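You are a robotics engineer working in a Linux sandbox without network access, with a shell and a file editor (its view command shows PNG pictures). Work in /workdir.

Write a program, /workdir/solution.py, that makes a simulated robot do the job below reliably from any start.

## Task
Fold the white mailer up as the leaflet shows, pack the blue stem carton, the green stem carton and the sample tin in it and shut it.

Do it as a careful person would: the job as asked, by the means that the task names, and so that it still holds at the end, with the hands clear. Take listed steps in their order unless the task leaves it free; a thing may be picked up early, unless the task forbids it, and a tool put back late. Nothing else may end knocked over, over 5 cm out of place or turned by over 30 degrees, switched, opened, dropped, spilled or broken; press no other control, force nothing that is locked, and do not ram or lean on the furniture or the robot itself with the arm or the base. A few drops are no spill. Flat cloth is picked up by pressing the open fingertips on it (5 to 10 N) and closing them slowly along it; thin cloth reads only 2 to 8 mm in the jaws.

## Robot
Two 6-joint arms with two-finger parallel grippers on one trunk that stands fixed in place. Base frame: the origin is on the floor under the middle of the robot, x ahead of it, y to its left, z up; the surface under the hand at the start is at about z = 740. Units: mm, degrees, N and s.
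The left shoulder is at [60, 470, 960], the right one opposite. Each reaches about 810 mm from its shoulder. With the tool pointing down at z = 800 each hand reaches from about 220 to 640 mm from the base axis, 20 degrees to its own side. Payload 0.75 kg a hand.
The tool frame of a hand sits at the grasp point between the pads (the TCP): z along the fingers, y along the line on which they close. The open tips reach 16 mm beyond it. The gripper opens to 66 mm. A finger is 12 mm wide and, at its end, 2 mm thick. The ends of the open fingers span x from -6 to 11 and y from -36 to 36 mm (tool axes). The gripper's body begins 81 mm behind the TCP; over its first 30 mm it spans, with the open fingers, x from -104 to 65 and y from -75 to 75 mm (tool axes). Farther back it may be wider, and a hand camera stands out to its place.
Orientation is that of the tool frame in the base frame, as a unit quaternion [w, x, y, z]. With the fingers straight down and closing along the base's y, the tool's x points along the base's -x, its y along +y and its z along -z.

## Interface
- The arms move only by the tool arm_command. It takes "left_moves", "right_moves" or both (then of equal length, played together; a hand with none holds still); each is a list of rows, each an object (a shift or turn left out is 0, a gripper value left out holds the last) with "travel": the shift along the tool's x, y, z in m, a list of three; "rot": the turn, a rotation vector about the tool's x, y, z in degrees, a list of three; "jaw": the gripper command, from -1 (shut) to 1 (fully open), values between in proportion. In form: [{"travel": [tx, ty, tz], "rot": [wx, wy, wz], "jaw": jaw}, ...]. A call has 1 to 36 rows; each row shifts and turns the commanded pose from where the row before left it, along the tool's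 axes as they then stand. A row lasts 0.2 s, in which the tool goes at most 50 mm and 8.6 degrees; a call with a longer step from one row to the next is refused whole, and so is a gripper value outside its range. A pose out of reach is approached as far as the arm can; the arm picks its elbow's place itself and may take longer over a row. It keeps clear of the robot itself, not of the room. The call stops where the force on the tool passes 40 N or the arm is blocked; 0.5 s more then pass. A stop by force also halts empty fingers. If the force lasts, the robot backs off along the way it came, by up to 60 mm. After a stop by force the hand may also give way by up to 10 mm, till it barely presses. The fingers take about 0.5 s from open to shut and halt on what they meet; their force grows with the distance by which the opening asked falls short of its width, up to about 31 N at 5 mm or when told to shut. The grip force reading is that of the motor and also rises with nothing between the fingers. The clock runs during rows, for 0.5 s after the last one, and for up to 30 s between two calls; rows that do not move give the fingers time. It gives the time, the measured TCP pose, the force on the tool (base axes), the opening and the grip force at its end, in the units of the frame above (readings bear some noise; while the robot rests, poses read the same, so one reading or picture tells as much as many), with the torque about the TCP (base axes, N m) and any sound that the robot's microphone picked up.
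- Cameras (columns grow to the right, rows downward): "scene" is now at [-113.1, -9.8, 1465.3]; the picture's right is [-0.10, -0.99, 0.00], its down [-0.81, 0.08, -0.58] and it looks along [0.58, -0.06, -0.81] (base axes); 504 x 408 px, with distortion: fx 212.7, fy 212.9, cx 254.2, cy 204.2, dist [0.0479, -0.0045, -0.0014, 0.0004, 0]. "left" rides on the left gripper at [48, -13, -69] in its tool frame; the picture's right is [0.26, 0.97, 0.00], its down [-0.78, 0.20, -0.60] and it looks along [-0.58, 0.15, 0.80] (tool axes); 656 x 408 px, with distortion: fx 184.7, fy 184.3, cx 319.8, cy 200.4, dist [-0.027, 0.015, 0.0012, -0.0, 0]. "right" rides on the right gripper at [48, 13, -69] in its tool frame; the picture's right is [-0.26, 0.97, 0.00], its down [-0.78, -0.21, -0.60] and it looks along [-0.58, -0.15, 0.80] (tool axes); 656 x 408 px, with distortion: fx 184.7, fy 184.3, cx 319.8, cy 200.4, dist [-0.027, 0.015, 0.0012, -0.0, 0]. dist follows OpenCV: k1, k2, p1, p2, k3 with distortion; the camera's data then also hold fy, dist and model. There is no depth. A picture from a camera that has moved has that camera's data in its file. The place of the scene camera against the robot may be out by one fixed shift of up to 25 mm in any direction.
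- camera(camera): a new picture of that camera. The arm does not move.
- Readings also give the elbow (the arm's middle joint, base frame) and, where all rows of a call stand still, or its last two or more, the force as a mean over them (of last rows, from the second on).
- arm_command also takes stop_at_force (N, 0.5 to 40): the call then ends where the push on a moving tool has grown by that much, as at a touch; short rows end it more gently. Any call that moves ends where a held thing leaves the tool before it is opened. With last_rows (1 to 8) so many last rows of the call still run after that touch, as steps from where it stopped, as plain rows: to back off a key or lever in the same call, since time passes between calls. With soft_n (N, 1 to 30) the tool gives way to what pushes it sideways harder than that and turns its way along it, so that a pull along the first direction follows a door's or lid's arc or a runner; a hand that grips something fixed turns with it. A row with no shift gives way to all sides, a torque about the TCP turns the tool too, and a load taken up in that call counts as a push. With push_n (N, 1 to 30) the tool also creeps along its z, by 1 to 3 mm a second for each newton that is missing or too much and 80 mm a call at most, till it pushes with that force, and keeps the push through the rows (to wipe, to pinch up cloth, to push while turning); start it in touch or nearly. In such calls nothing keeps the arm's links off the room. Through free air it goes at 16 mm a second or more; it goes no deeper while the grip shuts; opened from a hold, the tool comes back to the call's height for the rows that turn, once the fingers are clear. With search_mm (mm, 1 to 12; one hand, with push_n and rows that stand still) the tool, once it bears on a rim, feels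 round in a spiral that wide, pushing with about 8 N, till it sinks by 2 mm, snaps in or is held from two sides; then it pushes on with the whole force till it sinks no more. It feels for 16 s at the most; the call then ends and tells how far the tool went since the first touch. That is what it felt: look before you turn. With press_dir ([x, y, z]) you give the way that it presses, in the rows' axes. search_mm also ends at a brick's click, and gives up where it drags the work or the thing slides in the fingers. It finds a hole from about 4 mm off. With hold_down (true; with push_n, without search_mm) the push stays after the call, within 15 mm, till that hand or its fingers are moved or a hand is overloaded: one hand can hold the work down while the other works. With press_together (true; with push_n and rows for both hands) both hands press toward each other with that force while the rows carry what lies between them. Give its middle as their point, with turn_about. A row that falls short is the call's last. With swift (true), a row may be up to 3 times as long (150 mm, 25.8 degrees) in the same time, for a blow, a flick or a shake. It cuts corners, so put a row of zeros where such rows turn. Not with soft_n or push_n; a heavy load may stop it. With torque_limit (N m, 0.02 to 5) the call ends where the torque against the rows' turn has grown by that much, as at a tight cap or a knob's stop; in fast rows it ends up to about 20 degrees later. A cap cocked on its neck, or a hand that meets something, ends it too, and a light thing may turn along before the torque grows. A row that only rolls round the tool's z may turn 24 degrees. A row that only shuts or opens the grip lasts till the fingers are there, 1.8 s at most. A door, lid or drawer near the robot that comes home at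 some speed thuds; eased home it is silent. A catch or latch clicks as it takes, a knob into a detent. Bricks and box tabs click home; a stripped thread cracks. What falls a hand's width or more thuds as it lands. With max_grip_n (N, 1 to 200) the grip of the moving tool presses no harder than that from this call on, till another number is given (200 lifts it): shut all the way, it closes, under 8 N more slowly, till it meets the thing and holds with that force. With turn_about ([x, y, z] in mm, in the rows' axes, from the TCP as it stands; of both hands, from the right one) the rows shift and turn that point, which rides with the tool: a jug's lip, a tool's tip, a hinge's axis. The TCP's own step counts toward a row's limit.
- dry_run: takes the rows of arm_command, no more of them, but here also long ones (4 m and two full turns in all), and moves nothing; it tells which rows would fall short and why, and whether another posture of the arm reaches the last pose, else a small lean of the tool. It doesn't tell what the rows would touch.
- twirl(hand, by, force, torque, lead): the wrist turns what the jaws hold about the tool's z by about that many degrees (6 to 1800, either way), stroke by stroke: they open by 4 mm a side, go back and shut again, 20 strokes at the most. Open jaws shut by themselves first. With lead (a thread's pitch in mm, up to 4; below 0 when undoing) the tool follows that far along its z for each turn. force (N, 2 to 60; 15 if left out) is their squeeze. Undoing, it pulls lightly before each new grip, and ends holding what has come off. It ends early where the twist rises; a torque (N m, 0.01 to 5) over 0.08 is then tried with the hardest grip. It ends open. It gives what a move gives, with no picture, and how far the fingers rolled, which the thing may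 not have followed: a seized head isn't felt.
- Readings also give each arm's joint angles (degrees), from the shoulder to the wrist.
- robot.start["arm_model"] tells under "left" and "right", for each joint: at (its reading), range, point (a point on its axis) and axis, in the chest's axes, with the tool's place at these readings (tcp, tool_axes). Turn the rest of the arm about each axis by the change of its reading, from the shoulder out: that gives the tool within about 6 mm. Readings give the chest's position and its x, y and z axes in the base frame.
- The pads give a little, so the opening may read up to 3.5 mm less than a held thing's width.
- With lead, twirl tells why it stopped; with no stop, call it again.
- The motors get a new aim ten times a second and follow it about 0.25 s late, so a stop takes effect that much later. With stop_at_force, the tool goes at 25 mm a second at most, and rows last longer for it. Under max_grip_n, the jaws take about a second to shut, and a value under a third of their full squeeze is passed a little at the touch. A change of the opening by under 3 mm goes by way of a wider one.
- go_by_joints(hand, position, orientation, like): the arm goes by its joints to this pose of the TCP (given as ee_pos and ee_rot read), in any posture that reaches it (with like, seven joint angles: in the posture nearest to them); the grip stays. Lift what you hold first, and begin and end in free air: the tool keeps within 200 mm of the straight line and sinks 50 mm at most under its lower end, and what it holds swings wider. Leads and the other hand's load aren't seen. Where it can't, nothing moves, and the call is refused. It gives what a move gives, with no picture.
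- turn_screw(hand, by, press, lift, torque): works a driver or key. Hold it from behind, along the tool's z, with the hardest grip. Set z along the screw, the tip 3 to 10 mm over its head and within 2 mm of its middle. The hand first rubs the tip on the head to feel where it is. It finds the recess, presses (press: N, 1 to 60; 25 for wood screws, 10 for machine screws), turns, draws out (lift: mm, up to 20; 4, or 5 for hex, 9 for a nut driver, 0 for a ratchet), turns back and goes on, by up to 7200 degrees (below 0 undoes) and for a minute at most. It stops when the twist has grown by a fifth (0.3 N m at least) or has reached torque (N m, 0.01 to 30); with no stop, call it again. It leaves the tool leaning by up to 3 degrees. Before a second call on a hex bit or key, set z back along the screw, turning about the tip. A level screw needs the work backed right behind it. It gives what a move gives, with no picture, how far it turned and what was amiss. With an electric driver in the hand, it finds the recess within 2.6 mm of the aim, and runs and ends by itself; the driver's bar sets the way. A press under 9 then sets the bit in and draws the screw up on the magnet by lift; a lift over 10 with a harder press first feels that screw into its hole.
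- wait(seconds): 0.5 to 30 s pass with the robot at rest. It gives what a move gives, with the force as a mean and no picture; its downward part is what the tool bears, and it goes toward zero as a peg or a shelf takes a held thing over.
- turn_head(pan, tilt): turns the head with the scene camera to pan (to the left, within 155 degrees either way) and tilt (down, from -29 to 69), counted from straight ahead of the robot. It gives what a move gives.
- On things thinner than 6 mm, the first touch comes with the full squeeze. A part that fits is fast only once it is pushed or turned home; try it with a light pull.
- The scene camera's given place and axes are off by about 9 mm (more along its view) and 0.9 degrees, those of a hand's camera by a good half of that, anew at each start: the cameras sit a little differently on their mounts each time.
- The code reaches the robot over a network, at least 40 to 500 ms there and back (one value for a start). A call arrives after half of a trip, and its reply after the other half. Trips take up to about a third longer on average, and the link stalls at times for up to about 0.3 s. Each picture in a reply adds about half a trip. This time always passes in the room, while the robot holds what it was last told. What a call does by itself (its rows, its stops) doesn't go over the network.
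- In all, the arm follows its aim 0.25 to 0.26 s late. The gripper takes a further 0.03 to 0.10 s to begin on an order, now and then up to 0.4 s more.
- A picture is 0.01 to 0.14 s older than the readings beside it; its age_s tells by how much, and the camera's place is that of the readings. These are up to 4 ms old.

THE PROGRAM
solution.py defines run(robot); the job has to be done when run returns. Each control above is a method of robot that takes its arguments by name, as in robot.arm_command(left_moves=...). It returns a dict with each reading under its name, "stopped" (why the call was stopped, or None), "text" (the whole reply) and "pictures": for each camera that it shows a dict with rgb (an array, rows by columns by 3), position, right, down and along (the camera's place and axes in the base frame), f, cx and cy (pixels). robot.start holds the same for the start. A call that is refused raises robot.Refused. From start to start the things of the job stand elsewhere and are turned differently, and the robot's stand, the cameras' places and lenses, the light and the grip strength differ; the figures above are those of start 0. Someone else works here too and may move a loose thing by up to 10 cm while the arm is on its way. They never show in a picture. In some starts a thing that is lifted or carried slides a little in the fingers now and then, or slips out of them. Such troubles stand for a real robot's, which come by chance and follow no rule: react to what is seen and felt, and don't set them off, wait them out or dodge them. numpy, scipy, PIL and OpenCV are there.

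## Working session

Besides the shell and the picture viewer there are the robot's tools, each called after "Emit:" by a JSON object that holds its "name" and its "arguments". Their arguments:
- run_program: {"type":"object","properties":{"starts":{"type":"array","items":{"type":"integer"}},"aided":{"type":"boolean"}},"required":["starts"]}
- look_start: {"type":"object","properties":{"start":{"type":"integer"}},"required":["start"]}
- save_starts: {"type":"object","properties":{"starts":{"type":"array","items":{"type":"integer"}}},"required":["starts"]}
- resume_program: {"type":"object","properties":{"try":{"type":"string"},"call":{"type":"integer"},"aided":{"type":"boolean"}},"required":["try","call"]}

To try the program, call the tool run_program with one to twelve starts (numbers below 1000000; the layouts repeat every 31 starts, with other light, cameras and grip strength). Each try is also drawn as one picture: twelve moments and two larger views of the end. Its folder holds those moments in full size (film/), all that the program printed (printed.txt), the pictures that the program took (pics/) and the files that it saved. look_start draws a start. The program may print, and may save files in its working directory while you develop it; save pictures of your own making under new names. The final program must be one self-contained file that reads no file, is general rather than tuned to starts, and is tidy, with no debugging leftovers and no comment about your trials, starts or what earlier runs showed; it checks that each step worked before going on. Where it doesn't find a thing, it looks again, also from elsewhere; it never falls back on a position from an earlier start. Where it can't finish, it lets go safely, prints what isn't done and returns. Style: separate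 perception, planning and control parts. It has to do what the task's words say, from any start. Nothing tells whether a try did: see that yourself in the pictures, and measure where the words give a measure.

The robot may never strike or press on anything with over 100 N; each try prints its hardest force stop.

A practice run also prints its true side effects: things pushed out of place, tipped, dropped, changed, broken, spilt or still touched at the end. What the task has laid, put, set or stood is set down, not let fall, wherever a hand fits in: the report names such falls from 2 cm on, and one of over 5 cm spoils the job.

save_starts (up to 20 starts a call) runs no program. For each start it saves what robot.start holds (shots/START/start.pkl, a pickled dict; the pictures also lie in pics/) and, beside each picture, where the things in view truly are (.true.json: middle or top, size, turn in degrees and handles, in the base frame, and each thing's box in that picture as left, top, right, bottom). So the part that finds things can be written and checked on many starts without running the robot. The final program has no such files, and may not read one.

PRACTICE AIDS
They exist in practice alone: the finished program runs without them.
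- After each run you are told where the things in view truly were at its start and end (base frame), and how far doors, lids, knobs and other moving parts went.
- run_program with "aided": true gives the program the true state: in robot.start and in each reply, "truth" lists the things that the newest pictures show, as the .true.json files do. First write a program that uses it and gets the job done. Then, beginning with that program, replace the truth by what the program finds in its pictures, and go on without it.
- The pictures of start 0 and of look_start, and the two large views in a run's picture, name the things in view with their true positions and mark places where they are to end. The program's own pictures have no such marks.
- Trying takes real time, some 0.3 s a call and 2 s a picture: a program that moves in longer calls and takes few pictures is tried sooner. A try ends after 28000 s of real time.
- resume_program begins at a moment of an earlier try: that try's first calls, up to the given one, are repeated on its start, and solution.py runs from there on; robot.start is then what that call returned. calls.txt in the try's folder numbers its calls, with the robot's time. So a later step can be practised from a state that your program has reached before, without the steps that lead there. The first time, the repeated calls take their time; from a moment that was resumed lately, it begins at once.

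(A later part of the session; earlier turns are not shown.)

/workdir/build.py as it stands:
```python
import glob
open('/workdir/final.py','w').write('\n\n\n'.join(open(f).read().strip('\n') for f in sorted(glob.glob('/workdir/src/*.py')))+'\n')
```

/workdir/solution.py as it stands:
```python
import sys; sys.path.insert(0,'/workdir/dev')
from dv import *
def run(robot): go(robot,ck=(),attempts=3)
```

```bash
cd /workdir && python3 - <<'E'
import numpy as np
rows=[l.split() for l in open('dev/t55.txt') if len(l.split())==9]
n=0;bad=[]
for r in rows:
    est,true,found,exp,mar,ag=map(float,r[3:])
    sh=found/max(exp,1e-6)
    if mar>20 and 0.35<=sh<0.55:
        n+=1
        print(r, round(sh,2))
print(n,len(rows))
E
cat src/00_head.py src/10_card.py src/15_things.py src/20_arm.py
```

```text
['131', '392', 'front', '86.9', '89.1', '89.5', '171.4', '41.5', '0.49'] 0.52
['131', '660', 'lid', '50.5', '46.3', '88.9', '243.5', '24.6', '0.54'] 0.37
['131', '665', 'lid', '49.6', '46.2', '79.6', '189.2', '28.3', '0.61'] 0.42
['131', '679', 'lid', '94.4', '88.6', '35.1', '69.9', '20.9', '0.76'] 0.5
['135', '313', 'right_outer', '93.9', '89.6', '23.6', '45.3', '38.5', '0.67'] 0.52
['137', '687', 'lid', '48.5', '45.0', '80.1', '150.2', '26.1', '0.68'] 0.53
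['137', '692', 'lid', '49.0', '45.0', '85.4', '212.5', '32.0', '0.63'] 0.4
['138', '548', 'left_wing', '87.5', '87.0', '33.5', '68.0', '20.3', '0.7'] 0.49
['t59', '633', 'lid', '48.3', '45.5', '112.2', '232.5', '29.0', '0.6'] 0.48
['t87', '647', 'lid', '49.7', '46.7', '73.6', '158.2', '29.8', '0.61'] 0.47
['t60', '557', 'left_wing', '91.0', '87.0', '15.6', '43.0', '21.8', '0.71'] 0.36
['t60', '622', 'lid', '49.4', '46.4', '122.7', '247.1', '71.1', '0.6'] 0.5
['t60', '656', 'lid', '92.2', '91.2', '71.6', '135.6', '34.5', '0.78'] 0.53
['t61', '325', 'right_outer', '93.8', '89.6', '13.5', '33.8', '39.9', '0.63'] 0.4
['t61', '652', 'lid', '47.5', '47.5', '93.7', '172.1', '22.5', '0.66'] 0.54
['t81', '576', 'right_wing', '85.0', '86.7', '33.5', '77.3', '20.1', '0.75'] 0.43
['t81', '619', 'lid', '88.0', '92.6', '39.1', '84.3', '20.4', '0.77'] 0.46
['t82', '627', 'lid', '49.1', '46.8', '93.6', '259.5', '35.3', '0.57'] 0.36
['t82', '632', 'lid', '49.4', '46.6', '85.9', '219.8', '32.7', '0.59'] 0.39
['t88', '635', 'lid', '49.5', '45.7', '80.5', '225.1', '30.5', '0.6'] 0.36
['t88', '646', 'lid', '89.2', '89.1', '42.0', '87.0', '29.7', '0.74'] 0.48
['t88', '664', 'lid', '92.2', '91.2', '68.4', '130.9', '28.9', '0.8'] 0.52
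22 830
"""Fold the white mailer, pack two stem cartons and a tin in it, and shut it.

The file has five parts: models (the card and the arms), perception, control,
planning, and the job itself.  Lengths are in mm, angles in degrees, forces in N.
"""
import contextlib
import copy
import functools
import re

import cv2
import numpy as np
from scipy.ndimage import gaussian_filter, gaussian_filter1d, map_coordinates, maximum_filter1d
from scipy.optimize import least_squares
from scipy.spatial import ConvexHull
from scipy.spatial.distance import cdist
from scipy.spatial.transform import Rotation

TABLE_Z = 740.0
TABLE_CORNERS = (200.0, -640.0), (720.0, 260.0)
STAND_X, STAND_Z = 200.0, 833.0  # the upper front edge of the robot's own stand
HANDS = ("left", "right")
OTHER = {"left": "right", "right": "left"}
X_AXIS, Y_AXIS, UP = np.eye(3)
RAD = np.pi / 180
ATTEMPTS = 5


class StepFailed(Exception):
    """A step of the job could not be done."""


def unit(v):
    v = np.asarray(v, float)
    return v / np.maximum(np.linalg.norm(v, axis=-1, keepdims=True), 1e-9)


def dot(a, b):
    return (a * b).sum(-1)


def turn(vector):
    """Rotation matrix of a rotation vector in degrees."""
    return cv2.Rodrigues(np.asarray(vector, float) * RAD)[0]


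def turn_vector(matrix):
    return Rotation.from_matrix(matrix).as_rotvec() / RAD


def pose(position=(0, 0, 0), rotation=np.eye(3)):
    result = np.eye(4)
    result[:3, :3], result[:3, 3] = rotation, position
    return result


def inverse(frame):
    return pose(-frame[:3, 3] @ frame[:3, :3], frame[:3, :3].T)


def apply(frame, points):
    return np.asarray(points, float) @ frame[:3, :3].T + frame[:3, 3]


def nudged(frame, step):
    """The frame shifted by step[:3] and turned in place by step[3:]."""
    return pose(frame[:3, 3] + step[:3], turn(step[3:]) @ frame[:3, :3])


def difference(frame, other):
    """The step that nudges `other` onto `frame`."""
    return np.r_[frame[:3, 3] - other[:3, 3], turn_vector(frame[:3, :3] @ other[:3, :3].T)]


def shifted(frame, shift):
    return pose(frame[:3, 3] + shift, frame[:3, :3])


def backed(frame, length):
    return shifted(frame, -length * frame[:3, 2])


def distance(frame, other):
    return np.linalg.norm((frame - other)[:3, 3])


def heading(angle):
    return np.array([np.cos(angle * RAD), np.sin(angle * RAD), 0.0])


def bearing(vector):
    return np.arctan2(vector[1], vector[0]) / RAD


def blend(table, key):
    """A table's value at a key, interpolated between its entries."""
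    keys = sorted(table)
    return np.apply_along_axis(lambda values: np.interp(key, keys, values), 0, [table[each] for each in keys])[()]


def wrapped(angle, period=360.0):
    return (angle + period / 2) % period - period / 2


def cuboid(xs, ys, zs):
    return np.array([(x, y, z) for x in xs for y in ys for z in zs], float)


def filled(block, count):
    """Points on the lines between all corners of a block."""
    share = np.linspace(0, 1, count)[:, None, None, None]
    return np.unique((share * block[:, None] + (1 - share) * block[None]).reshape(-1, 3).round(3), axis=0)
# ======================================================================
# Models: the mailer
# ======================================================================
# The mailer's frame lies in the middle of its floor: x to the right, y toward
# the lid, z up.  Outlines and creases are given on the flat blank.

HALF_THICK = 1.5
FLOOR_X, FLOOR_Y, WALL = 88.3, 54.0, 63.0
EAR_X, INNER_X, LID_X = 84.8, 81.6, 77.0
LID_LENGTH, TUCK_LENGTH, INNER_LENGTH = 105.3, 57.0, 61.8
CREASE_STRENGTH = 1.8  # N mm of torque for each mm of a crease
SETTING_TIME = 4.0  # seconds for which a fold is held to take
SIDE = {"left": -1, "right": 1}


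class Panel:
    """A rigid panel that turns about its crease with its parent; 90 is folded."""

    def __init__(self, parent, pivot, axis, outline):
        self.parent = parent
        self.pivot, self.axis = np.r_[pivot, 0.0], np.r_[axis, 0.0]
        outline = np.array(outline, float)
        anticlockwise = cv2.contourArea(outline.astype(np.float32), True) > 0
        self.outline = outline if anticlockwise else outline[::-1]
        hull = cv2.convexHull(self.outline.astype(np.float32))[:, 0].astype(float)
        self.normals = unit(np.roll(hull, -1, 0) - hull)[:, ::-1] * (1, -1)
        self.offsets = (self.normals * hull).sum(1)

    def outside_by(self, points):
        return (points[..., :2] @ self.normals.T - self.offsets).max(-1)


def build_panels():
    def both_halves(half):
        return half + [(-x, y) for x, y in reversed(half)]

    lid_y = FLOOR_Y + WALL
    tuck_y = lid_y + LID_LENGTH
    panels = {
        "floor": Panel(None, (0, 0), (0, 0), both_halves([(FLOOR_X, -FLOOR_Y), (FLOOR_X, FLOOR_Y)])),
        "front": Panel("floor", (0, -FLOOR_Y), (-1, 0), both_halves(
            [(3.5, -107), (8.5, -111), (10.5, -117), (EAR_X, -117), (EAR_X, -FLOOR_Y)])),
        "back": Panel("floor", (0, FLOOR_Y), (1, 0), both_halves([(EAR_X, FLOOR_Y), (EAR_X, lid_y)])),
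        "lid": Panel("back", (0, lid_y), (1, 0), both_halves([(LID_X, lid_y), (LID_X, tuck_y)])),
        "tuck": Panel("lid", (0, tuck_y), (1, 0), both_halves(
            [(73, tuck_y), (72.3, 262), (65.6, 273.6), (55, 279.2)])),
    }
    ear = [(EAR_X, 57.2), (131, 57.2), (135.1, 61), (135.1, 99.2), (110, 113.7), (EAR_X, 115.3)]
    wing = [(LID_X, 119), (88, 121.7), (100, 127.9), (111, 137.1), (122, 150.3), (131.2, 164),
            (131.2, 196.8), (LID_X, 215.4)]
    strips = [("outer", "floor", FLOOR_X, 55.6, 151.5, 55.6), ("top", "outer", 151.5, 51.8, 158.2, 51.6),
              ("inner", "top", 158.2, 51.6, 220.0, 48.7)]
    for side, sign in SIDE.items():
        axis = (0, -sign)
        for wall, way in (("front", -1), ("back", 1)):
            panels[f"{side} {wall} ear"] = Panel(wall, (sign * EAR_X, 0), axis, np.multiply(ear, (sign, way)))
        panels[f"{side} wing"] = Panel("lid", (sign * LID_X, 0), axis, np.multiply(wing, (sign, 1)))
        for name, parent, x0, y0, x1, y1 in strips:
            outline = np.multiply([(x0, -y0), (x1, -y1), (x1, y1), (x0, y0)], (sign, 1))
            parent = parent if parent == "floor" else f"{side} {parent}"
            panels[f"{side} {name}"] = Panel(parent, (sign * x0, 0), axis, outline)
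    return panels


PANELS = build_panels()
SLOTS = [np.array([(-2.3, -11.2), (-2.3, 11.2), (2.3, 11.2), (2.3, -11.2)]) + (x, y)
         for x in (-81.9, 81.9) for y in (-28.4, 28.4)]
PLACE = ("x", "y", "z", "roll", "pitch", "yaw")
CREASES = tuple(PANELS)[1:]
FREEDOMS = PLACE + CREASES


class Mailer(dict):
    """Where the mailer lies and how far each of its creases is folded."""

    def __init__(self, values=()):
        super().__init__(dict.fromkeys(FREEDOMS, 0.0), z=TABLE_Z + HALF_THICK)
        self.update(values)

    def changed(self, values):
        return Mailer({**self, **values})

    @property
    def frame(self):
        rotation = turn((self["roll"], self["pitch"], 0)) @ turn(UP * self["yaw"])
        return pose((self["x"], self["y"], self["z"]), rotation)

    def panel_frames(self):
        """For each panel, the map from the flat blank to the world."""
        frames = {"floor": self.frame}
        for name in CREASES:
            panel = PANELS[name]
            rotation = turn(panel.axis * self[name])
            frames[name] = frames[panel.parent] @ pose(panel.pivot - rotation @ panel.pivot, rotation)
        return frames
# ======================================================================
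# Models: the things to pack
# ======================================================================


class Thing:
    """A carton or the tin; its place is the middle of its underside, with x along its length."""

    def __init__(self, name, size, colour=None):
        self.name, self.colour, self.place = name, colour, None
        self.length, self.width, self.height = size

    @property
    def is_round(self):
        return self.length == self.width

    def block(self, place=None):
        if self.is_round:
            corners = [heading(angle) * self.width / 2 + UP * z for angle in range(0, 360, 45) for z in (0, self.height)]
        else:
            corners = cuboid((-0.5, 0.5), (-0.5, 0.5), (0, 1)) * (self.length, self.width, self.height)
        return apply(self.place if place is None else place, corners)


def things_to_pack():
    return [Thing("blue stem carton", (100, 34, 18), "blue"), Thing("green stem carton", (100, 34, 18), "green"),
            Thing("sample tin", (41, 41, 17))]
# ======================================================================
# Models: the arms
# ======================================================================
# A hand's pose is that of its tool frame moved to the middle of the fingertips.

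JOINT_AXES = np.array([UP, Y_AXIS, Y_AXIS, X_AXIS, Y_AXIS, X_AXIS])
LINKS = np.array([(0, 0, 0), (59.55, 0, 300), (200, 0, 0), (100, 0, 0), (69.74, 0, 0), (130, 0, 0)], float)
JOINT_RANGE = np.array([(-170, 170), (-100, 69), (-78, 86), (-170, 170), (-102, 123), (-172, 172)], float)
FLANGE_TO_TOOL = turn(Y_AXIS * 90)
TOOL_TO_TIP = pose((3.0, 0.0, 16.0))
FULL_OPENING = 66.0

FINGER_WEDGE = np.array([(x * half, y, z) for half, ys, z in ((4.9, (0, 1.5), 0), (18, (0, 22), -55))
                         for x in (-1, 1) for y in ys], float)
FINGER_ROOT = cuboid((-18, 26), (0, 29), (-97, -52))
HAND_BODY = [cuboid((-26, 32), (-75, 75), (-128, -97)), cuboid((-25, 25), (-30, 30), (-216, -128)),
             cuboid((-107, -25), (-24, 24), (-145, -97)), cuboid((35, 62), (-28, 28), (-112, -80))]


def finger_blocks(opening):
    """Convex blocks of both fingers, in the hand's frame."""
    return [(block + (0, opening / 2, 0)) * (1, side, 1)
            for block in (FINGER_WEDGE, FINGER_ROOT) for side in (-1, 1)]


class ArmModel:
    """Kinematics of one arm, as its motors read it and as it truly is."""

    # Joint offsets, shift and lean of the base, link lengths, shift and turn of the camera.
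    ERROR_SPREAD = np.array([1.5, 1.5, 1.5, 3, 1.5, 1.5, 3, 3, 3, .5, .5, 1, 1, 5, 5, 5, .5, .5, .5])

    def __init__(self, shoulder, camera_mount):
        self.shoulder = np.array(shoulder, float)
        self.camera_mount = camera_mount
        self.errors = np.zeros(len(self.ERROR_SPREAD))

    def chain(self, joints, errors=None):
        """The hand's pose, and a point on each joint's axis with the axis."""
        errors = self.errors if errors is None else errors
        point, rotation = self.shoulder + errors[6:9], turn((errors[9], errors[10], 0))
        stretch = (1, 1 + errors[11] / 306, 1 + errors[12] / 200, 1, 1, 1)
        points, axes = [], []
        for axis, link, angle, scale in zip(JOINT_AXES, LINKS, joints + errors[:6], stretch):
            points.append(point)
            axes.append(rotation @ axis)
            rotation = rotation @ turn(axis * angle)
            point = point + rotation @ link * scale
        return pose(point, rotation @ FLANGE_TO_TOOL) @ TOOL_TO_TIP, np.array(points), np.array(axes)

    def hand(self, joints, errors=None):
        return self.chain(joints, errors)[0]

    def tool_as_read(self, joints):
        return self.hand(joints, 0 * self.errors) @ inverse(TOOL_TO_TIP)

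    def mount(self, errors=None):
        return nudged(self.camera_mount, (self.errors if errors is None else errors)[13:])

    def camera(self, joints, errors=None):
        return self.hand(joints, errors) @ self.mount(errors)

    def jacobian(self, joints, errors=None):
        hand, points, axes = self.chain(joints, errors)
        return hand, np.r_[np.cross(axes, hand[:3, 3] - points).T * RAD, axes.T]

    def solve(self, target, joints, errors=None):
        """Joints near the given ones that put the hand at the target, or None."""
        for _ in range(40):
            hand, jacobian = self.jacobian(joints, errors)
            miss = difference(target, hand)
            if np.abs(miss).max() < 0.01:
                return joints
            step = np.linalg.solve(jacobian.T @ jacobian + 1e-4 * np.eye(6), jacobian.T @ miss)
            joints = joints + step * min(1, 20 / np.abs(step).max())
        return None

    def posture(self, target):
        """The elbow-up joints for a hand pose, or None where it is out of reach."""
        flange = target[:3, :3] @ FLANGE_TO_TOOL.T
        wrist = (target @ inverse(TOOL_TO_TIP))[:3, 3] - flange @ LINKS[4:].sum(0) - self.shoulder
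        upper, fore, span = np.linalg.norm(LINKS[1]), LINKS[2:4, 0].sum(), np.linalg.norm(wrist)
        if not 150 < span < upper + fore:
            return None
        rise = np.arcsin(wrist[2] / span)
        upper_rise = rise + np.arccos((upper ** 2 + span ** 2 - fore ** 2) / (2 * upper * span))
        fore_rise = rise - np.arccos((fore ** 2 + span ** 2 - upper ** 2) / (2 * fore * span))
        waist = np.arctan2(wrist[1], wrist[0]) / RAD
        shoulder = (np.arctan2(LINKS[1, 2], LINKS[1, 0]) - upper_rise) / RAD
        rest = (turn(UP * waist) @ turn(-Y_AXIS * fore_rise / RAD)).T @ flange
        wrist_joints = np.array([np.arctan2(rest[1, 0], -rest[2, 0]), np.arccos(np.clip(rest[0, 0], -1, 1)),
                                 np.arctan2(rest[0, 1], rest[0, 2])]) / RAD
        if abs(wrist_joints[0]) > 115:
            wrist_joints = wrapped(wrist_joints * (1, -1, 1) + (180, 0, 180))
        joints = self.solve(target, np.r_[waist, shoulder, -fore_rise / RAD - shoulder, wrist_joints] - self.errors[:6])
        return self.within_range(joints)

    @staticmethod
    def within_range(joints):
        """The joints if they are in range, else None; the hand's twist alone may fall a little short."""
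        if joints is None:
            return None
        allowed = np.clip(joints, *JOINT_RANGE.T)
        return allowed if (np.abs(allowed - joints) <= (1, 1, 1, 1, 1, 14)).all() else None

    @staticmethod
    def margin(joints):
        """How far the joints are from the ends of their ranges."""
        return min((joints - JOINT_RANGE[:, 0]).min(), (JOINT_RANGE[:, 1] - joints).min())

    def ease(self, target):
        """How far a pose keeps the arm from its joints' ends, from a straight wrist and from full stretch."""
        joints = self.posture(target)
        return -np.inf if joints is None else min(self.margin(joints), abs(joints[4]), joints[2] + 65)

    def joint_path(self, route, shift, angle):
        """Postures along a route on which each joint turns evenly, in steps of at most this shift and angle."""
        path = [route[0]]
        for start, end in zip(route, route[1:]):
            poses = [self.hand(joints) for joints in np.linspace(start, end, 9)]
            steps = np.array(list(map(difference, poses[1:], poses))).reshape(-1, 2, 3)
            path += list(np.linspace(start, end, int(8 * (np.linalg.norm(steps, axis=2) / (shift, angle)).max()) + 2)[1:])
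        return path

    def weight_torques(self, joints):
        """Torque (N m) of the arm's own weight about each joint."""
        hand, points, axes = self.chain(joints)
        masses = [(1, 0.8, 0.3 * points[1] + 0.7 * points[2]), (2, 0.8, (points[2] + points[3]) / 2),
                  (3, 0.32, (points[3] + points[4]) / 2), (4, 0.41, (points[4] + 2 * points[5]) / 3),
                  (5, 0.7, apply(hand, (-21, 0, -108)))]
        torques = np.zeros(6)
        for joint, mass, centre in masses:
            moments = np.cross(centre - points[:joint + 1], -UP * mass * 0.00981)
            torques[:joint + 1] += (moments * axes[:joint + 1]).sum(1)
        return torques

    def blocks(self, joints, opening):
        """Convex blocks of the fingers, the hand and the arm, in the world."""
        hand, points, _ = self.chain(joints)
        ball = 40 * np.r_[np.eye(3), -np.eye(3), unit(cuboid((-1, 1), (-1, 1), (-1, 1)))]
        limbs = [np.r_[points[2] + ball, points[4] + ball], np.r_[points[1] + 1.8 * ball, points[2] + 1.8 * ball]]
        return [apply(hand, block) for block in finger_blocks(opening) + HAND_BODY] + limbs
```

```bash
cd /workdir && cat src/30_vision.py
```

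```text
# ======================================================================
# Perception: pictures, and the mailer's edges in them
# ======================================================================

EDGE_SPACING = 3.5


def reported_camera(picture):
    left, _, right = np.linalg.svd(np.c_[picture["right"], picture["down"], picture["along"]])
    return pose(picture["position"], left @ right)


def slopes_of(image, blur):
    """The image's gradient, with strong edges levelled off."""
    slopes = np.array([gaussian_filter(image, blur, order=order) for order in ((0, 1), (1, 0))]) * blur
    return slopes / (np.hypot(*slopes) + 0.04)


class View:
    """A picture with its camera's place and a mask of what the robot hides."""

    def __init__(self, picture, camera, spread):
        self.rgb = np.asarray(picture["rgb"])
        self.shade = np.log(gaussian_filter(self.rgb.mean(2), 0.6) + 40)
        self.focal = np.array([picture["f"], picture.get("fy", picture["f"])])
        self.centre = np.array([picture["cx"], picture["cy"]])
        self.distortion = np.array(picture.get("dist", np.zeros(5)), float)
        self.camera, self.reported = camera, reported_camera(picture)
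        self.spread = np.repeat(spread, 3).astype(float)
        self.robot_depth = np.full(self.shade.shape, np.inf, np.float32)
        self.filtered = {}

    def slopes(self, blur):
        if ("slopes", blur) not in self.filtered:
            self.filtered["slopes", blur] = slopes_of(self.shade, blur)
        return self.filtered["slopes", blur]

    def brownness(self, blur):
        """From 0 to 1: how much browner than its surroundings each pixel is."""
        if ("brown", blur) not in self.filtered:
            red, _, blue = np.moveaxis(self.rgb + 15.0, 2, 0)
            tint = gaussian_filter(np.log(red / blue), 0.8 * blur)
            around = cv2.medianBlur(np.clip(tint * 200 + 100, 0, 255).astype(np.uint8), 31) / 200 - 0.5
            self.filtered["brown", blur] = np.clip((tint - around - 0.02) / 0.2, 0, 1)
        return self.filtered["brown", blur]

    def with_shade(self, shade):
        other = copy.copy(self)
        other.shade, other.filtered = shade, {}
        return other

    def pixels(self, points, camera=None):
        local = apply(inverse(self.camera if camera is None else camera), points)
        depth = np.maximum(local[..., 2], np.hypot(local[..., 0], local[..., 1]) / 2.6 + 1e-6)
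        x, y = local[..., 0] / depth, local[..., 1] / depth
        k1, k2, p1, p2, k3 = self.distortion
        r2 = x * x + y * y
        radial = 1 + r2 * (k1 + r2 * (k2 + r2 * k3))
        return np.stack([x * radial + 2 * p1 * x * y + p2 * (r2 + 2 * x * x),
                         y * radial + 2 * p2 * x * y + p1 * (r2 + 2 * y * y)], -1) * self.focal + self.centre

    def hide(self, blocks, margin=3):
        """Note convex blocks of the robot that may stand in front of things."""
        share = np.linspace(0, 1, 9)[:, None, None, None]
        for block in blocks:
            points = (share * block[:, None] + (1 - share) * block[None]).reshape(-1, 3)
            local = apply(inverse(self.camera), points)
            ahead = local[:, 2] > 1
            if ahead.sum() < 3:
                continue
            hull = cv2.convexHull(np.round(self.pixels(points[ahead])).astype(np.int32))
            cover = cv2.fillConvexPoly(np.zeros(self.shade.shape, np.uint8), hull, 1)
            cover = cv2.polylines(cover, [hull], True, 1, 2 * margin) > 0
            self.robot_depth[cover] = np.minimum(self.robot_depth[cover], np.linalg.norm(local[ahead], axis=1).min())

    def shows(self, points, camera=None):
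        """Which points lie in the picture and not behind the robot."""
        camera = self.camera if camera is None else camera
        column, row = np.moveaxis(np.round(self.pixels(points, camera)).astype(int), -1, 0)
        height, width = self.shade.shape
        inside = (column > 2) & (column < width - 3) & (row > 2) & (row < height - 3)
        depth = self.robot_depth[row.clip(0, height - 1), column.clip(0, width - 1)]
        return inside & (np.linalg.norm(points - camera[:3, 3], axis=-1) < depth)

    def across(self, points, along, outward, camera=None):
        """Pixels of edge points, and the edges' outward normals in the picture."""
        pixels = self.pixels(points, camera)
        normals = unit(self.pixels(points + along, camera) - pixels)[:, ::-1] * (1, -1)
        flip = np.sign(((self.pixels(points + outward, camera) - pixels) * normals).sum(1))
        return pixels, normals * flip[:, None]


def sample(image, pixels):
    return map_coordinates(image, [pixels[..., 1], pixels[..., 0]], order=1, mode="nearest")


def outline_samples(outline, spacing):
    """Points along a closed anticlockwise outline, with their tangents and outward normals."""
    points, tangents = [], []
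    for start, end in zip(outline, np.roll(outline, -1, 0)):
        count = max(1, round(np.linalg.norm(end - start) / spacing))
        points += [start + (end - start) * (index + 0.5) / count for index in range(count)]
        tangents += [unit(end - start)] * count
    points, tangents = (np.pad(np.array(part), ((0, 0), (0, 1))) for part in (points, tangents))
    return points, tangents, np.cross(tangents, UP)


class CardEdges:
    """Sample points on the cut edges and creases of all panels."""

    def __init__(self):
        parts, names = [], list(PANELS)
        for index, (name, panel) in enumerate(PANELS.items()):
            for outline in [panel.outline] + (SLOTS if name == "floor" else []):
                points, along, outward = outline_samples(outline, EDGE_SPACING)
                neighbour = np.full(len(points), -1)
                for key, other in PANELS.items():
                    if key == panel.parent or other.parent == name:
                        neighbour[other.outside_by(points + 0.5 * outward) < 0] = names.index(key)
                parts.append((points, along, outward, neighbour, np.full(len(points), index)))
        self.points, self.along, self.outward, self.neighbour, self.panel = map(np.concatenate, zip(*parts))
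        self.moved_by = np.zeros((len(PANELS), len(CREASES)), bool)
        for index, name in enumerate(PANELS):
            while name != "floor":
                self.moved_by[index, CREASES.index(name)] = True
                name = PANELS[name].parent

    def panels_moved_by(self, creases):
        return self.moved_by[:, [CREASES.index(name) for name in creases]].any(1)


EDGES = CardEdges()
ALL_PANELS = np.ones(len(PANELS), bool)


def card_on_rays(frames, eye, points, own_panels):
    """Which points have another panel in front of them, and which have one behind them."""
    before, behind = np.zeros((2, len(points)), bool)
    for index, (name, frame) in enumerate(frames.items()):
        start, ends = (eye - frame[:3, 3]) @ frame[:3, :3], (points - frame[:3, 3]) @ frame[:3, :3]
        share = start[2] / (start[2] - ends[:, 2] + 1e-9)
        hit = PANELS[name].outside_by(start + (ends - start) * share[:, None]) < np.where(share < 1, 1.0, -1.0)
        hit &= (share > 0) & (own_panels != index).all(0)
        before |= hit & (share < 1)
        behind |= hit & (share >= 1)
    return before, behind


class Contours:
    """The edge samples of some panels that a camera should see.

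    A cut edge shows as a dark brown band, so the picture grows darker from
    the panel's face onto the band, and from any card behind onto it too.
    """

    def __init__(self, frames, view, camera, panels=ALL_PANELS):
        eye, stack = camera[:3, 3], np.array(list(frames.values()))
        own = stack[EDGES.panel]
        along, outward, middle = (np.einsum("nij,nj->ni", own[:, :3, :3], part)
                                  for part in (EDGES.along, EDGES.outward, EDGES.points))
        middle = middle + own[:, :3, 3]
        sight = unit(eye - middle)
        face = own[:, :3, 2] * np.sign(dot(sight, own[:, :3, 2]))[:, None]
        cut = EDGES.neighbour < 0
        corner = ~cut & (dot(sight, own[:, :3, 2]) < 0) & (dot(sight, stack[EDGES.neighbour, :3, 2]) > 0)
        band = cut * dot(sight, outward) * 2 * HALF_THICK * view.focal[0] / np.linalg.norm(eye - middle, axis=1)
        near = np.flatnonzero(panels[EDGES.panel] & ((cut | corner) & (dot(sight, face) > 0.12) | (band > 1.5)))
        index = np.r_[near, np.flatnonzero(panels[EDGES.panel] & (band > 1.5) & (middle[:, 2] > TABLE_Z + 8))]
        side = np.where(np.arange(len(index)) < len(near), 1, -1)[:, None]
        bulge = np.where(corner[:, None], unit(face + outward - sight * dot(sight, face + outward)[:, None]), face)
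        points = middle[index] + side * HALF_THICK * bulge[index]
        outward = side * (outward - face * (band > 0)[:, None])[index]
        hidden, on_card = card_on_rays(frames, eye, points, np.array([EDGES.panel[index], EDGES.neighbour[index]]))
        from_face = (side[:, 0] > 0) & (dot(sight, face) > 0.12)[index]
        darker = np.where(from_face, (band[index] > 0.7) | ~on_card & (face[index, 2] > 0.8), on_card)
        keep = ~hidden & view.shows(points, camera)
        self.view, self.camera = view, camera
        self.panel, self.points, self.darker = EDGES.panel[index[keep]], points[keep], darker[keep]
        self.pixels, self.normals = view.across(self.points, along[index[keep]], outward[keep], camera)
        lengths = np.linalg.norm(view.pixels(self.points + along[index[keep]] * EDGE_SPACING, camera) - self.pixels, axis=1)
        self.weights = np.clip(lengths / 3, 0, 1) * np.where(darker | ~on_card, 1, 0.4)[keep]
        self.bands = middle[index[keep & (side[:, 0] < 0)]]

    def support(self, blur, motions=np.eye(4)[None]):
        """How well the picture bears the contours out, after each of some rigid motions."""
        def moved(points):
            return self.view.pixels(points @ motions[:, :3, :3].transpose(0, 2, 1) + motions[:, None, :3, 3], self.camera)

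        slopes = np.stack([sample(slope, moved(self.points)) for slope in self.view.slopes(blur)], -1)
        drop, skew = -dot(slopes, self.normals), np.abs(dot(slopes, self.normals[:, ::-1] * (1, -1)))
        evidence = np.maximum(drop, -np.where(self.darker, 0.4, 0.7) * drop) - 0.4 * skew - 0.25
        brown = np.sqrt(sample(self.view.brownness(blur), moved(self.bands))) - 0.4
        return evidence @ self.weights + 1.5 * brown.sum(1)


def find_steps(view, pixels, normals, reach, darker=True):
    """Along each normal, the offset and strength of the best step in brightness."""
    pitch = 0.25 if reach < 5 else 0.5
    offsets = np.arange(-reach - 1, reach + 1.01, pitch)
    profiles = np.exp(sample(view.shade, pixels[:, None] + normals[:, None] * offsets[:, None]))
    slopes = -gaussian_filter1d(profiles, 0.5 / pitch, axis=1, order=1, mode="nearest") / pitch
    slopes = np.where(np.reshape(darker, (-1, 1)), slopes, np.abs(slopes)) / profiles.max(1, keepdims=True)
    peaks = np.zeros_like(slopes)
    peaks[:, 1:-1] = slopes[:, 1:-1] * (slopes[:, 1:-1] >= np.maximum(slopes[:, :-2], slopes[:, 2:]))
    best = (np.sqrt(peaks.clip(0, 0.12)) * np.exp(-0.4 * (offsets / reach) ** 2)).argmax(1)
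    return offsets[best], peaks[np.arange(len(best)), best]


def pull_on_points(view, camera, points, normals):
    """How far each pixel moves along its normal when its point moves along x, y and z."""
    pixels = view.pixels(points, camera)
    return np.stack([dot(view.pixels(points + 0.1 * axis, camera) - pixels, normals) * 10 for axis in np.eye(3)], 1)


class Fit:
    """The mailer's model, and the cameras' places, drawn onto the edges in some views."""

    def __init__(self, views, guess, spread, reaches=(10, 7, 5, 3, 2, 2), panels=ALL_PANELS):
        self.views, self.mailer, self.panels = views, Mailer(guess), panels
        self.margins = {}
        self.camera_steps = np.zeros((len(views), 6))
        self.guess = np.array([guess[name] for name in FREEDOMS])
        spreads = [[spread.get(name, 1e-3) for name in FREEDOMS]] + [view.spread for view in views]
        self.prior = np.concatenate(spreads) ** -2.0
        for reach in reaches:
            self.improve(reach)

    @property
    def cameras(self):
        return [nudged(view.camera, step) for view, step in zip(self.views, self.camera_steps)]

    def improve(self, reach):
        count = len(FREEDOMS)
        values = np.array([self.mailer[name] for name in FREEDOMS])
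        self.information = np.diag(self.prior)
        gradient = -self.prior * np.r_[values - self.guess, self.camera_steps.ravel()]
        frames = self.mailer.panel_frames()
        pivots = np.array([apply(frames[name], PANELS[name].pivot) for name in CREASES])
        axes = np.array([frames[name][:3, :3] @ PANELS[name].axis for name in CREASES])
        self.expected, self.found = np.zeros((2, len(PANELS)))
        for number, (view, camera) in enumerate(zip(self.views, self.cameras)):
            seen = Contours(frames, view, camera, self.panels)
            if len(seen.points) == 0:
                continue
            offsets, strength = find_steps(view, seen.pixels, seen.normals, reach, seen.darker)
            pull = pull_on_points(view, camera, seen.points, seen.normals)
            rows = np.zeros((len(pull), len(self.prior)))
            rows[:, :6] = np.c_[pull, np.cross(seen.points - frames["floor"][:3, 3], pull)]
            swing = np.einsum("nkj,nj->nk", np.cross(axes, seen.points[:, None] - pivots), pull)
            rows[:, 6:count] = swing * EDGES.moved_by[seen.panel]
            rows[:, 3:count] *= RAD
            first = count + 6 * number
            rows[:, first:first + 6] = -np.c_[pull, np.cross(seen.points - camera[:3, 3], pull) * RAD]
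            scale = max(0.5, reach / 3)
            weights = seen.weights * np.clip(strength / 0.05, 0, 1) / (1 + (offsets / scale) ** 2) ** 2 / (2 * scale) ** 2
            self.information += rows.T @ (rows * weights[:, None])
            gradient += rows.T @ (weights * offsets)
            self.expected += np.bincount(seen.panel, seen.weights, len(PANELS))
            self.found += np.bincount(seen.panel, seen.weights * (strength > 0.02) * (np.abs(offsets) < 1.3), len(PANELS))
        step = np.linalg.solve(self.information, gradient)
        self.mailer = Mailer(zip(FREEDOMS, values + step[:count]))
        self.camera_steps += step[count:].reshape(-1, 6)

    @property
    def agreement(self):
        """The share of the edges in view that lie where the model has them."""
        return self.found.sum() / max(self.expected.sum(), 1)

    def confirms(self, name):
        """Whether the edges that a crease moves were seen where the model has them."""
        moved, margin = EDGES.panels_moved_by([name]), self.margins.get(name, 10)
        return margin > 2 and self.found[moved].sum() > max(8, (0.35 if margin > 20 else 0.55) * self.expected[moved].sum())

    def doubts(self):
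        """The creases that move panels which should show but do not."""
        missing = self.found < 0.5 * (self.expected - 8)
        return [name for name in CREASES if (missing & EDGES.panels_moved_by([name])).any()]


def best_place(views, guess, panels, shifts, turns):
    """The mailer after the shift and turn on the table that the views bear out best."""
    steps = cuboid(shifts, shifts, turns)
    frame, contours = guess.frame, [Contours(guess.panel_frames(), view, view.camera, panels) for view in views]
    motions = np.array([nudged(frame, np.array([x, y, 0, 0, 0, yaw])) for x, y, yaw in steps]) @ inverse(frame)
    support = [sum(seen.support(2.0, part) for seen in contours) for part in np.array_split(motions, len(shifts))]
    x, y, yaw = steps[np.argmax(np.concatenate(support))]
    return guess.changed({"x": guess["x"] + x, "y": guess["y"] + y, "yaw": guess["yaw"] + yaw})


def search_mailer(view, guess, unknown):
    """Find the mailer in a view from afar after it has been moved."""
    known = ~EDGES.panels_moved_by(unknown)
    rough = best_place([view], guess, known, np.arange(-184, 185, 8), np.arange(-44, 45, 4))
    return best_place([view], rough, known, np.arange(-9, 10, 3), np.arange(-6, 7, 2))


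def search_creases(fit, guess, ranges):
    """The mailer with the angles that the views bear out best, and by how much each beats its rivals."""
    def scan(mailer, name, unknown):
        angles, panels = np.arange(*ranges[name], 1.5), ~EDGES.panels_moved_by(unknown)
        states = [mailer.changed({name: angle}) for angle in angles]
        support = [sum(Contours(frames, view, camera, panels).support(1.3)[0] for view, camera in zip(fit.views, cameras))
                   for frames in map(Mailer.panel_frames, states)]
        surprise = [sum(abs(state[each] - guess[each]) for each in ranges) / 20 for state in states]
        return angles, states, np.subtract(support, surprise)

    names, cameras = [name for name in CREASES if name in ranges], fit.cameras
    candidates, margins = [fit.mailer], {}
    for index, name in enumerate(names):
        peaks = []
        for mailer in candidates:
            _, states, merits = scan(mailer, name, names[index + 1:])
            peaks += [(merits[at], states[at]) for at in np.flatnonzero(merits == maximum_filter1d(merits, 7))]
        peaks.sort(key=lambda peak: -peak[0])
        candidates = [state for merit, state in peaks[:3] if merit > peaks[0][0] - 20]
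    mailer = candidates[0]
    for name in names:
        angles, states, merits = scan(mailer, name, [])
        mailer = states[merits.argmax()]
        margins[name] = merits.max() - merits[np.abs(angles - mailer[name]) > 8].max()
    return mailer, margins


def refit_mailer(views, guess, ranges):
    """Find the mailer again after it may have strayed; some creases may stand anywhere in a range."""
    def spreads(mailer):
        creases = {name: 3.0 if abs(mailer[name]) > 3 or name in ranges else 1.0 for name in CREASES}
        return {**creases, "x": 3.0, "y": 3.0, "yaw": 1.5}

    known = ~EDGES.panels_moved_by(ranges)
    placed = best_place(views, guess, known, np.linspace(-8, 8, 9), np.linspace(-5, 5, 9))
    mailer, margins = search_creases(Fit(views, placed, spreads(guess), (5, 3, 2), known), guess, ranges)
    fit = Fit(views, mailer, spreads(mailer), (3, 3, 2, 2))
    fit.margins = margins
    return fit


def best_refit(views, guesses, ranges):
    return max((refit_mailer(views, guess, ranges) for guess in guesses), key=lambda fit: fit.agreement)


def swayed(mailer):
    """The mailer as it is, and with its back wall, which has some play and seldom shows, leaning either way."""
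    return [mailer.changed({"back": mailer["back"] + sway, "lid": mailer["lid"] - sway}) for sway in (0, 4, -4)]


ANY_FOLD = -55, 105


def explain_changes(views, mailer, loose):
    """Search the doubtful ones of some creases singly, from the floor outward; also tell which stay in doubt."""
    fit = refit_mailer(views, mailer, {})
    for name in loose:
        if name in fit.doubts():
            other = best_refit(views, swayed(mailer), {name: ANY_FOLD})
            if other.confirms(name) and other.found.sum() > fit.found.sum():
                fit, mailer = other, other.mailer
    return mailer, [name for name in loose if name in fit.doubts()]


def find_flat_blank(view):
    """Search the whole table for the outline of the flat blank."""
    cell, half = 4.0, 75
    xs, ys = np.arange(-100, 950, cell), np.arange(-800, 650, cell)
    grid = np.stack([*np.meshgrid(xs, ys), np.full((len(ys), len(xs)), TABLE_Z)], -1)
    slopes = (slopes_of(sample(view.shade, view.pixels(grid)), 1.5) * view.shows(grid)).astype(np.float32)
    beside = EDGES.points + 5 * EDGES.outward
    free = np.all([panel.outside_by(beside) > 0 for panel in PANELS.values()], 0)
    found = []
    for yaw in np.arange(-180, 180, 3.0):
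        cells = np.round(EDGES.points[free] @ turn(UP * yaw).T / cell).astype(int) + half
        pattern = np.zeros((2, 2 * half + 1, 2 * half + 1), np.float32)
        pattern[:, cells[:, 1], cells[:, 0]] = -(EDGES.outward[free] @ turn(UP * yaw).T)[:, :2].T
        score = sum(cv2.matchTemplate(slope, part, cv2.TM_CCORR) for slope, part in zip(slopes, pattern))
        row, column = np.unravel_index(score.argmax(), score.shape)
        found.append((score.max() / np.hypot(*pattern).sum(), xs[column + half], ys[row + half], yaw))
    _, x, y, yaw = max(found)
    return Fit([view], Mailer({"x": x, "y": y, "yaw": yaw}), {"x": 50, "y": 50, "yaw": 10}, (5, 4, 3, 2, 2))


def locate_camera(view, mailer):
    """Find where a hand's camera truly is from the flat blank that it sees."""
    seen = Contours(mailer.panel_frames(), view, view.camera)
    points, normals = seen.points, seen.normals
    slopes = view.slopes(2.5) * np.isinf(view.robot_depth)
    angles = np.arange(-2.5 * view.spread[3], 2.51 * view.spread[3], 1.25)

    def score(step):
        pixels = view.pixels(points[::2], nudged(view.camera, step))
        return -sum(sample(slope, pixels) @ normal for slope, normal in zip(slopes, normals[::2].T))

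    view.camera = nudged(view.camera, max((np.r_[0, 0, 0, view.camera[:3, :3] @ lean]
                                           for lean in cuboid(angles, angles, (-6, -3, 0, 3, 6))), key=score))
    view.spread = np.repeat((20.0, 5.0), 3)
    return Fit([view], mailer, {}, (14, 10, 8, 6, 4, 3, 2, 2))


def locate_fingers(views, mount, opening):
    """Find a camera's place on its hand from the outline of the open fingertips."""
    near, far = np.array([4.85, 0, 0]), np.array([-4.85, 0, 0])
    edges = [(near, near + (7.2, 11.9, -30), (1, 1, 0.5)), (far, far + (-10.7, 2.8, -30), (-1, -1, 0)),
             (near, far, (0, -1, 1))]
    samples = [((start + (end - start) * share + (0, opening / 2, 0)) * (1, side, 1),
                unit(end - start) * (1, side, 1), np.multiply(outward, (1, side, 1)))
               for start, end, outward in edges for side in (-1, 1) for share in np.linspace(0.15, 0.85, 10)]
    points, along, outward = map(np.array, zip(*samples))
    view = views[0].with_shade(np.percentile([other.shade for other in views], 80, axis=0))
    slopes = view.slopes(2.0)
    _, normals = view.across(points, along, -outward, mount)
    shifts = cuboid(*[np.arange(-15, 15.1, 1.0)] * 3)
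    pixels = view.pixels(points - shifts[:, None], mount)
    scores = -sum(sample(slope, pixels) @ normal for slope, normal in zip(slopes, normals.T))
    step = np.r_[shifts[scores.argmax()], 0, 0, 0]
    prior = np.repeat((20.0, 1.0), 3) ** -2
    for reach in (4, 3, 2, 2):
        camera = nudged(mount, step)
        pixels, normals = view.across(points, along, -outward, camera)
        offsets, strength = find_steps(view, pixels, normals, reach)
        pull = pull_on_points(view, camera, points, normals)
        rows = -np.c_[pull, np.cross(points - camera[:3, 3], pull) * RAD]
        weights = np.clip(strength / 0.05, 0, 1) / (1 + offsets ** 2) ** 2
        information = rows.T @ (rows * weights[:, None]) + np.diag(prior)
        step += np.linalg.solve(information, rows.T @ (weights * offsets) - prior * step)
    return nudged(mount, step), information


class Calibration:
    """Learns both arms' errors from where their cameras were found to be."""

    def __init__(self, models, mailer):
        self.models, self.mailer, self.first_guess = models, mailer, mailer
        self.sightings, self.mounts = [], {}

    @staticmethod
    def weight(information, floor):
        covariance = np.linalg.inv(information) + np.diag(np.repeat(floor, 3) ** 2)
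        return np.linalg.cholesky(np.linalg.inv(covariance)).T

    def add_sighting(self, hand, joints, fit):
        on_blank = inverse(fit.mailer.frame) @ fit.cameras[0]
        self.sightings.append((hand, joints, on_blank, self.weight(fit.information[-6:, -6:], (0.3, 0.08))))

    def add_mount(self, hand, mount, information):
        self.mounts[hand] = mount, self.weight(information, (0.1, 0.02))

    def unpack(self, values):
        place = {name: self.first_guess[name] + value for name, value in zip(("x", "y", "yaw"), values)}
        return self.first_guess.changed(place), dict(zip(HANDS, values[3:].reshape(2, -1)))

    def misfit(self, values):
        mailer, errors = self.unpack(values)
        frame = mailer.frame
        parts = [values[:3] / (20, 20, 3)] + [errors[hand] / ArmModel.ERROR_SPREAD for hand in HANDS]
        parts += [weight @ difference(self.models[hand].mount(errors[hand]), mount)
                  for hand, (mount, weight) in self.mounts.items()]
        parts += [weight @ difference(self.models[hand].camera(joints, errors[hand]), frame @ on_blank)
                  for hand, joints, on_blank, weight in self.sightings]
        return np.concatenate(parts)

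    def solve(self):
        """Update the arms' models and the blank's place; give each sighting's misfit."""
        place = [self.mailer[name] - self.first_guess[name] for name in ("x", "y", "yaw")]
        values = np.concatenate([place] + [self.models[hand].errors for hand in HANDS])
        for tolerance in (np.inf, 6, 3):
            misfit = self.misfit(values)
            rows = np.array([self.misfit(values + 0.01 * axis) - misfit for axis in np.eye(len(values))]).T * 100
            weights = 1 / np.sqrt(1 + (misfit / tolerance) ** 2)
            values -= np.linalg.lstsq(rows * weights[:, None], misfit * weights, rcond=None)[0]
        self.mailer, errors = self.unpack(values)
        for hand in HANDS:
            self.models[hand].errors = errors[hand]
        return np.sqrt((self.misfit(values)[-6 * len(self.sightings):].reshape(-1, 6) ** 2).mean(1))
```

```bash
cd /workdir && python3 build.py && cp final.py solution.py && cp final.py ck/solution_083.py && wc -l solution.py && python3 -c "import solution"
```

```text
2499 solution.py
```

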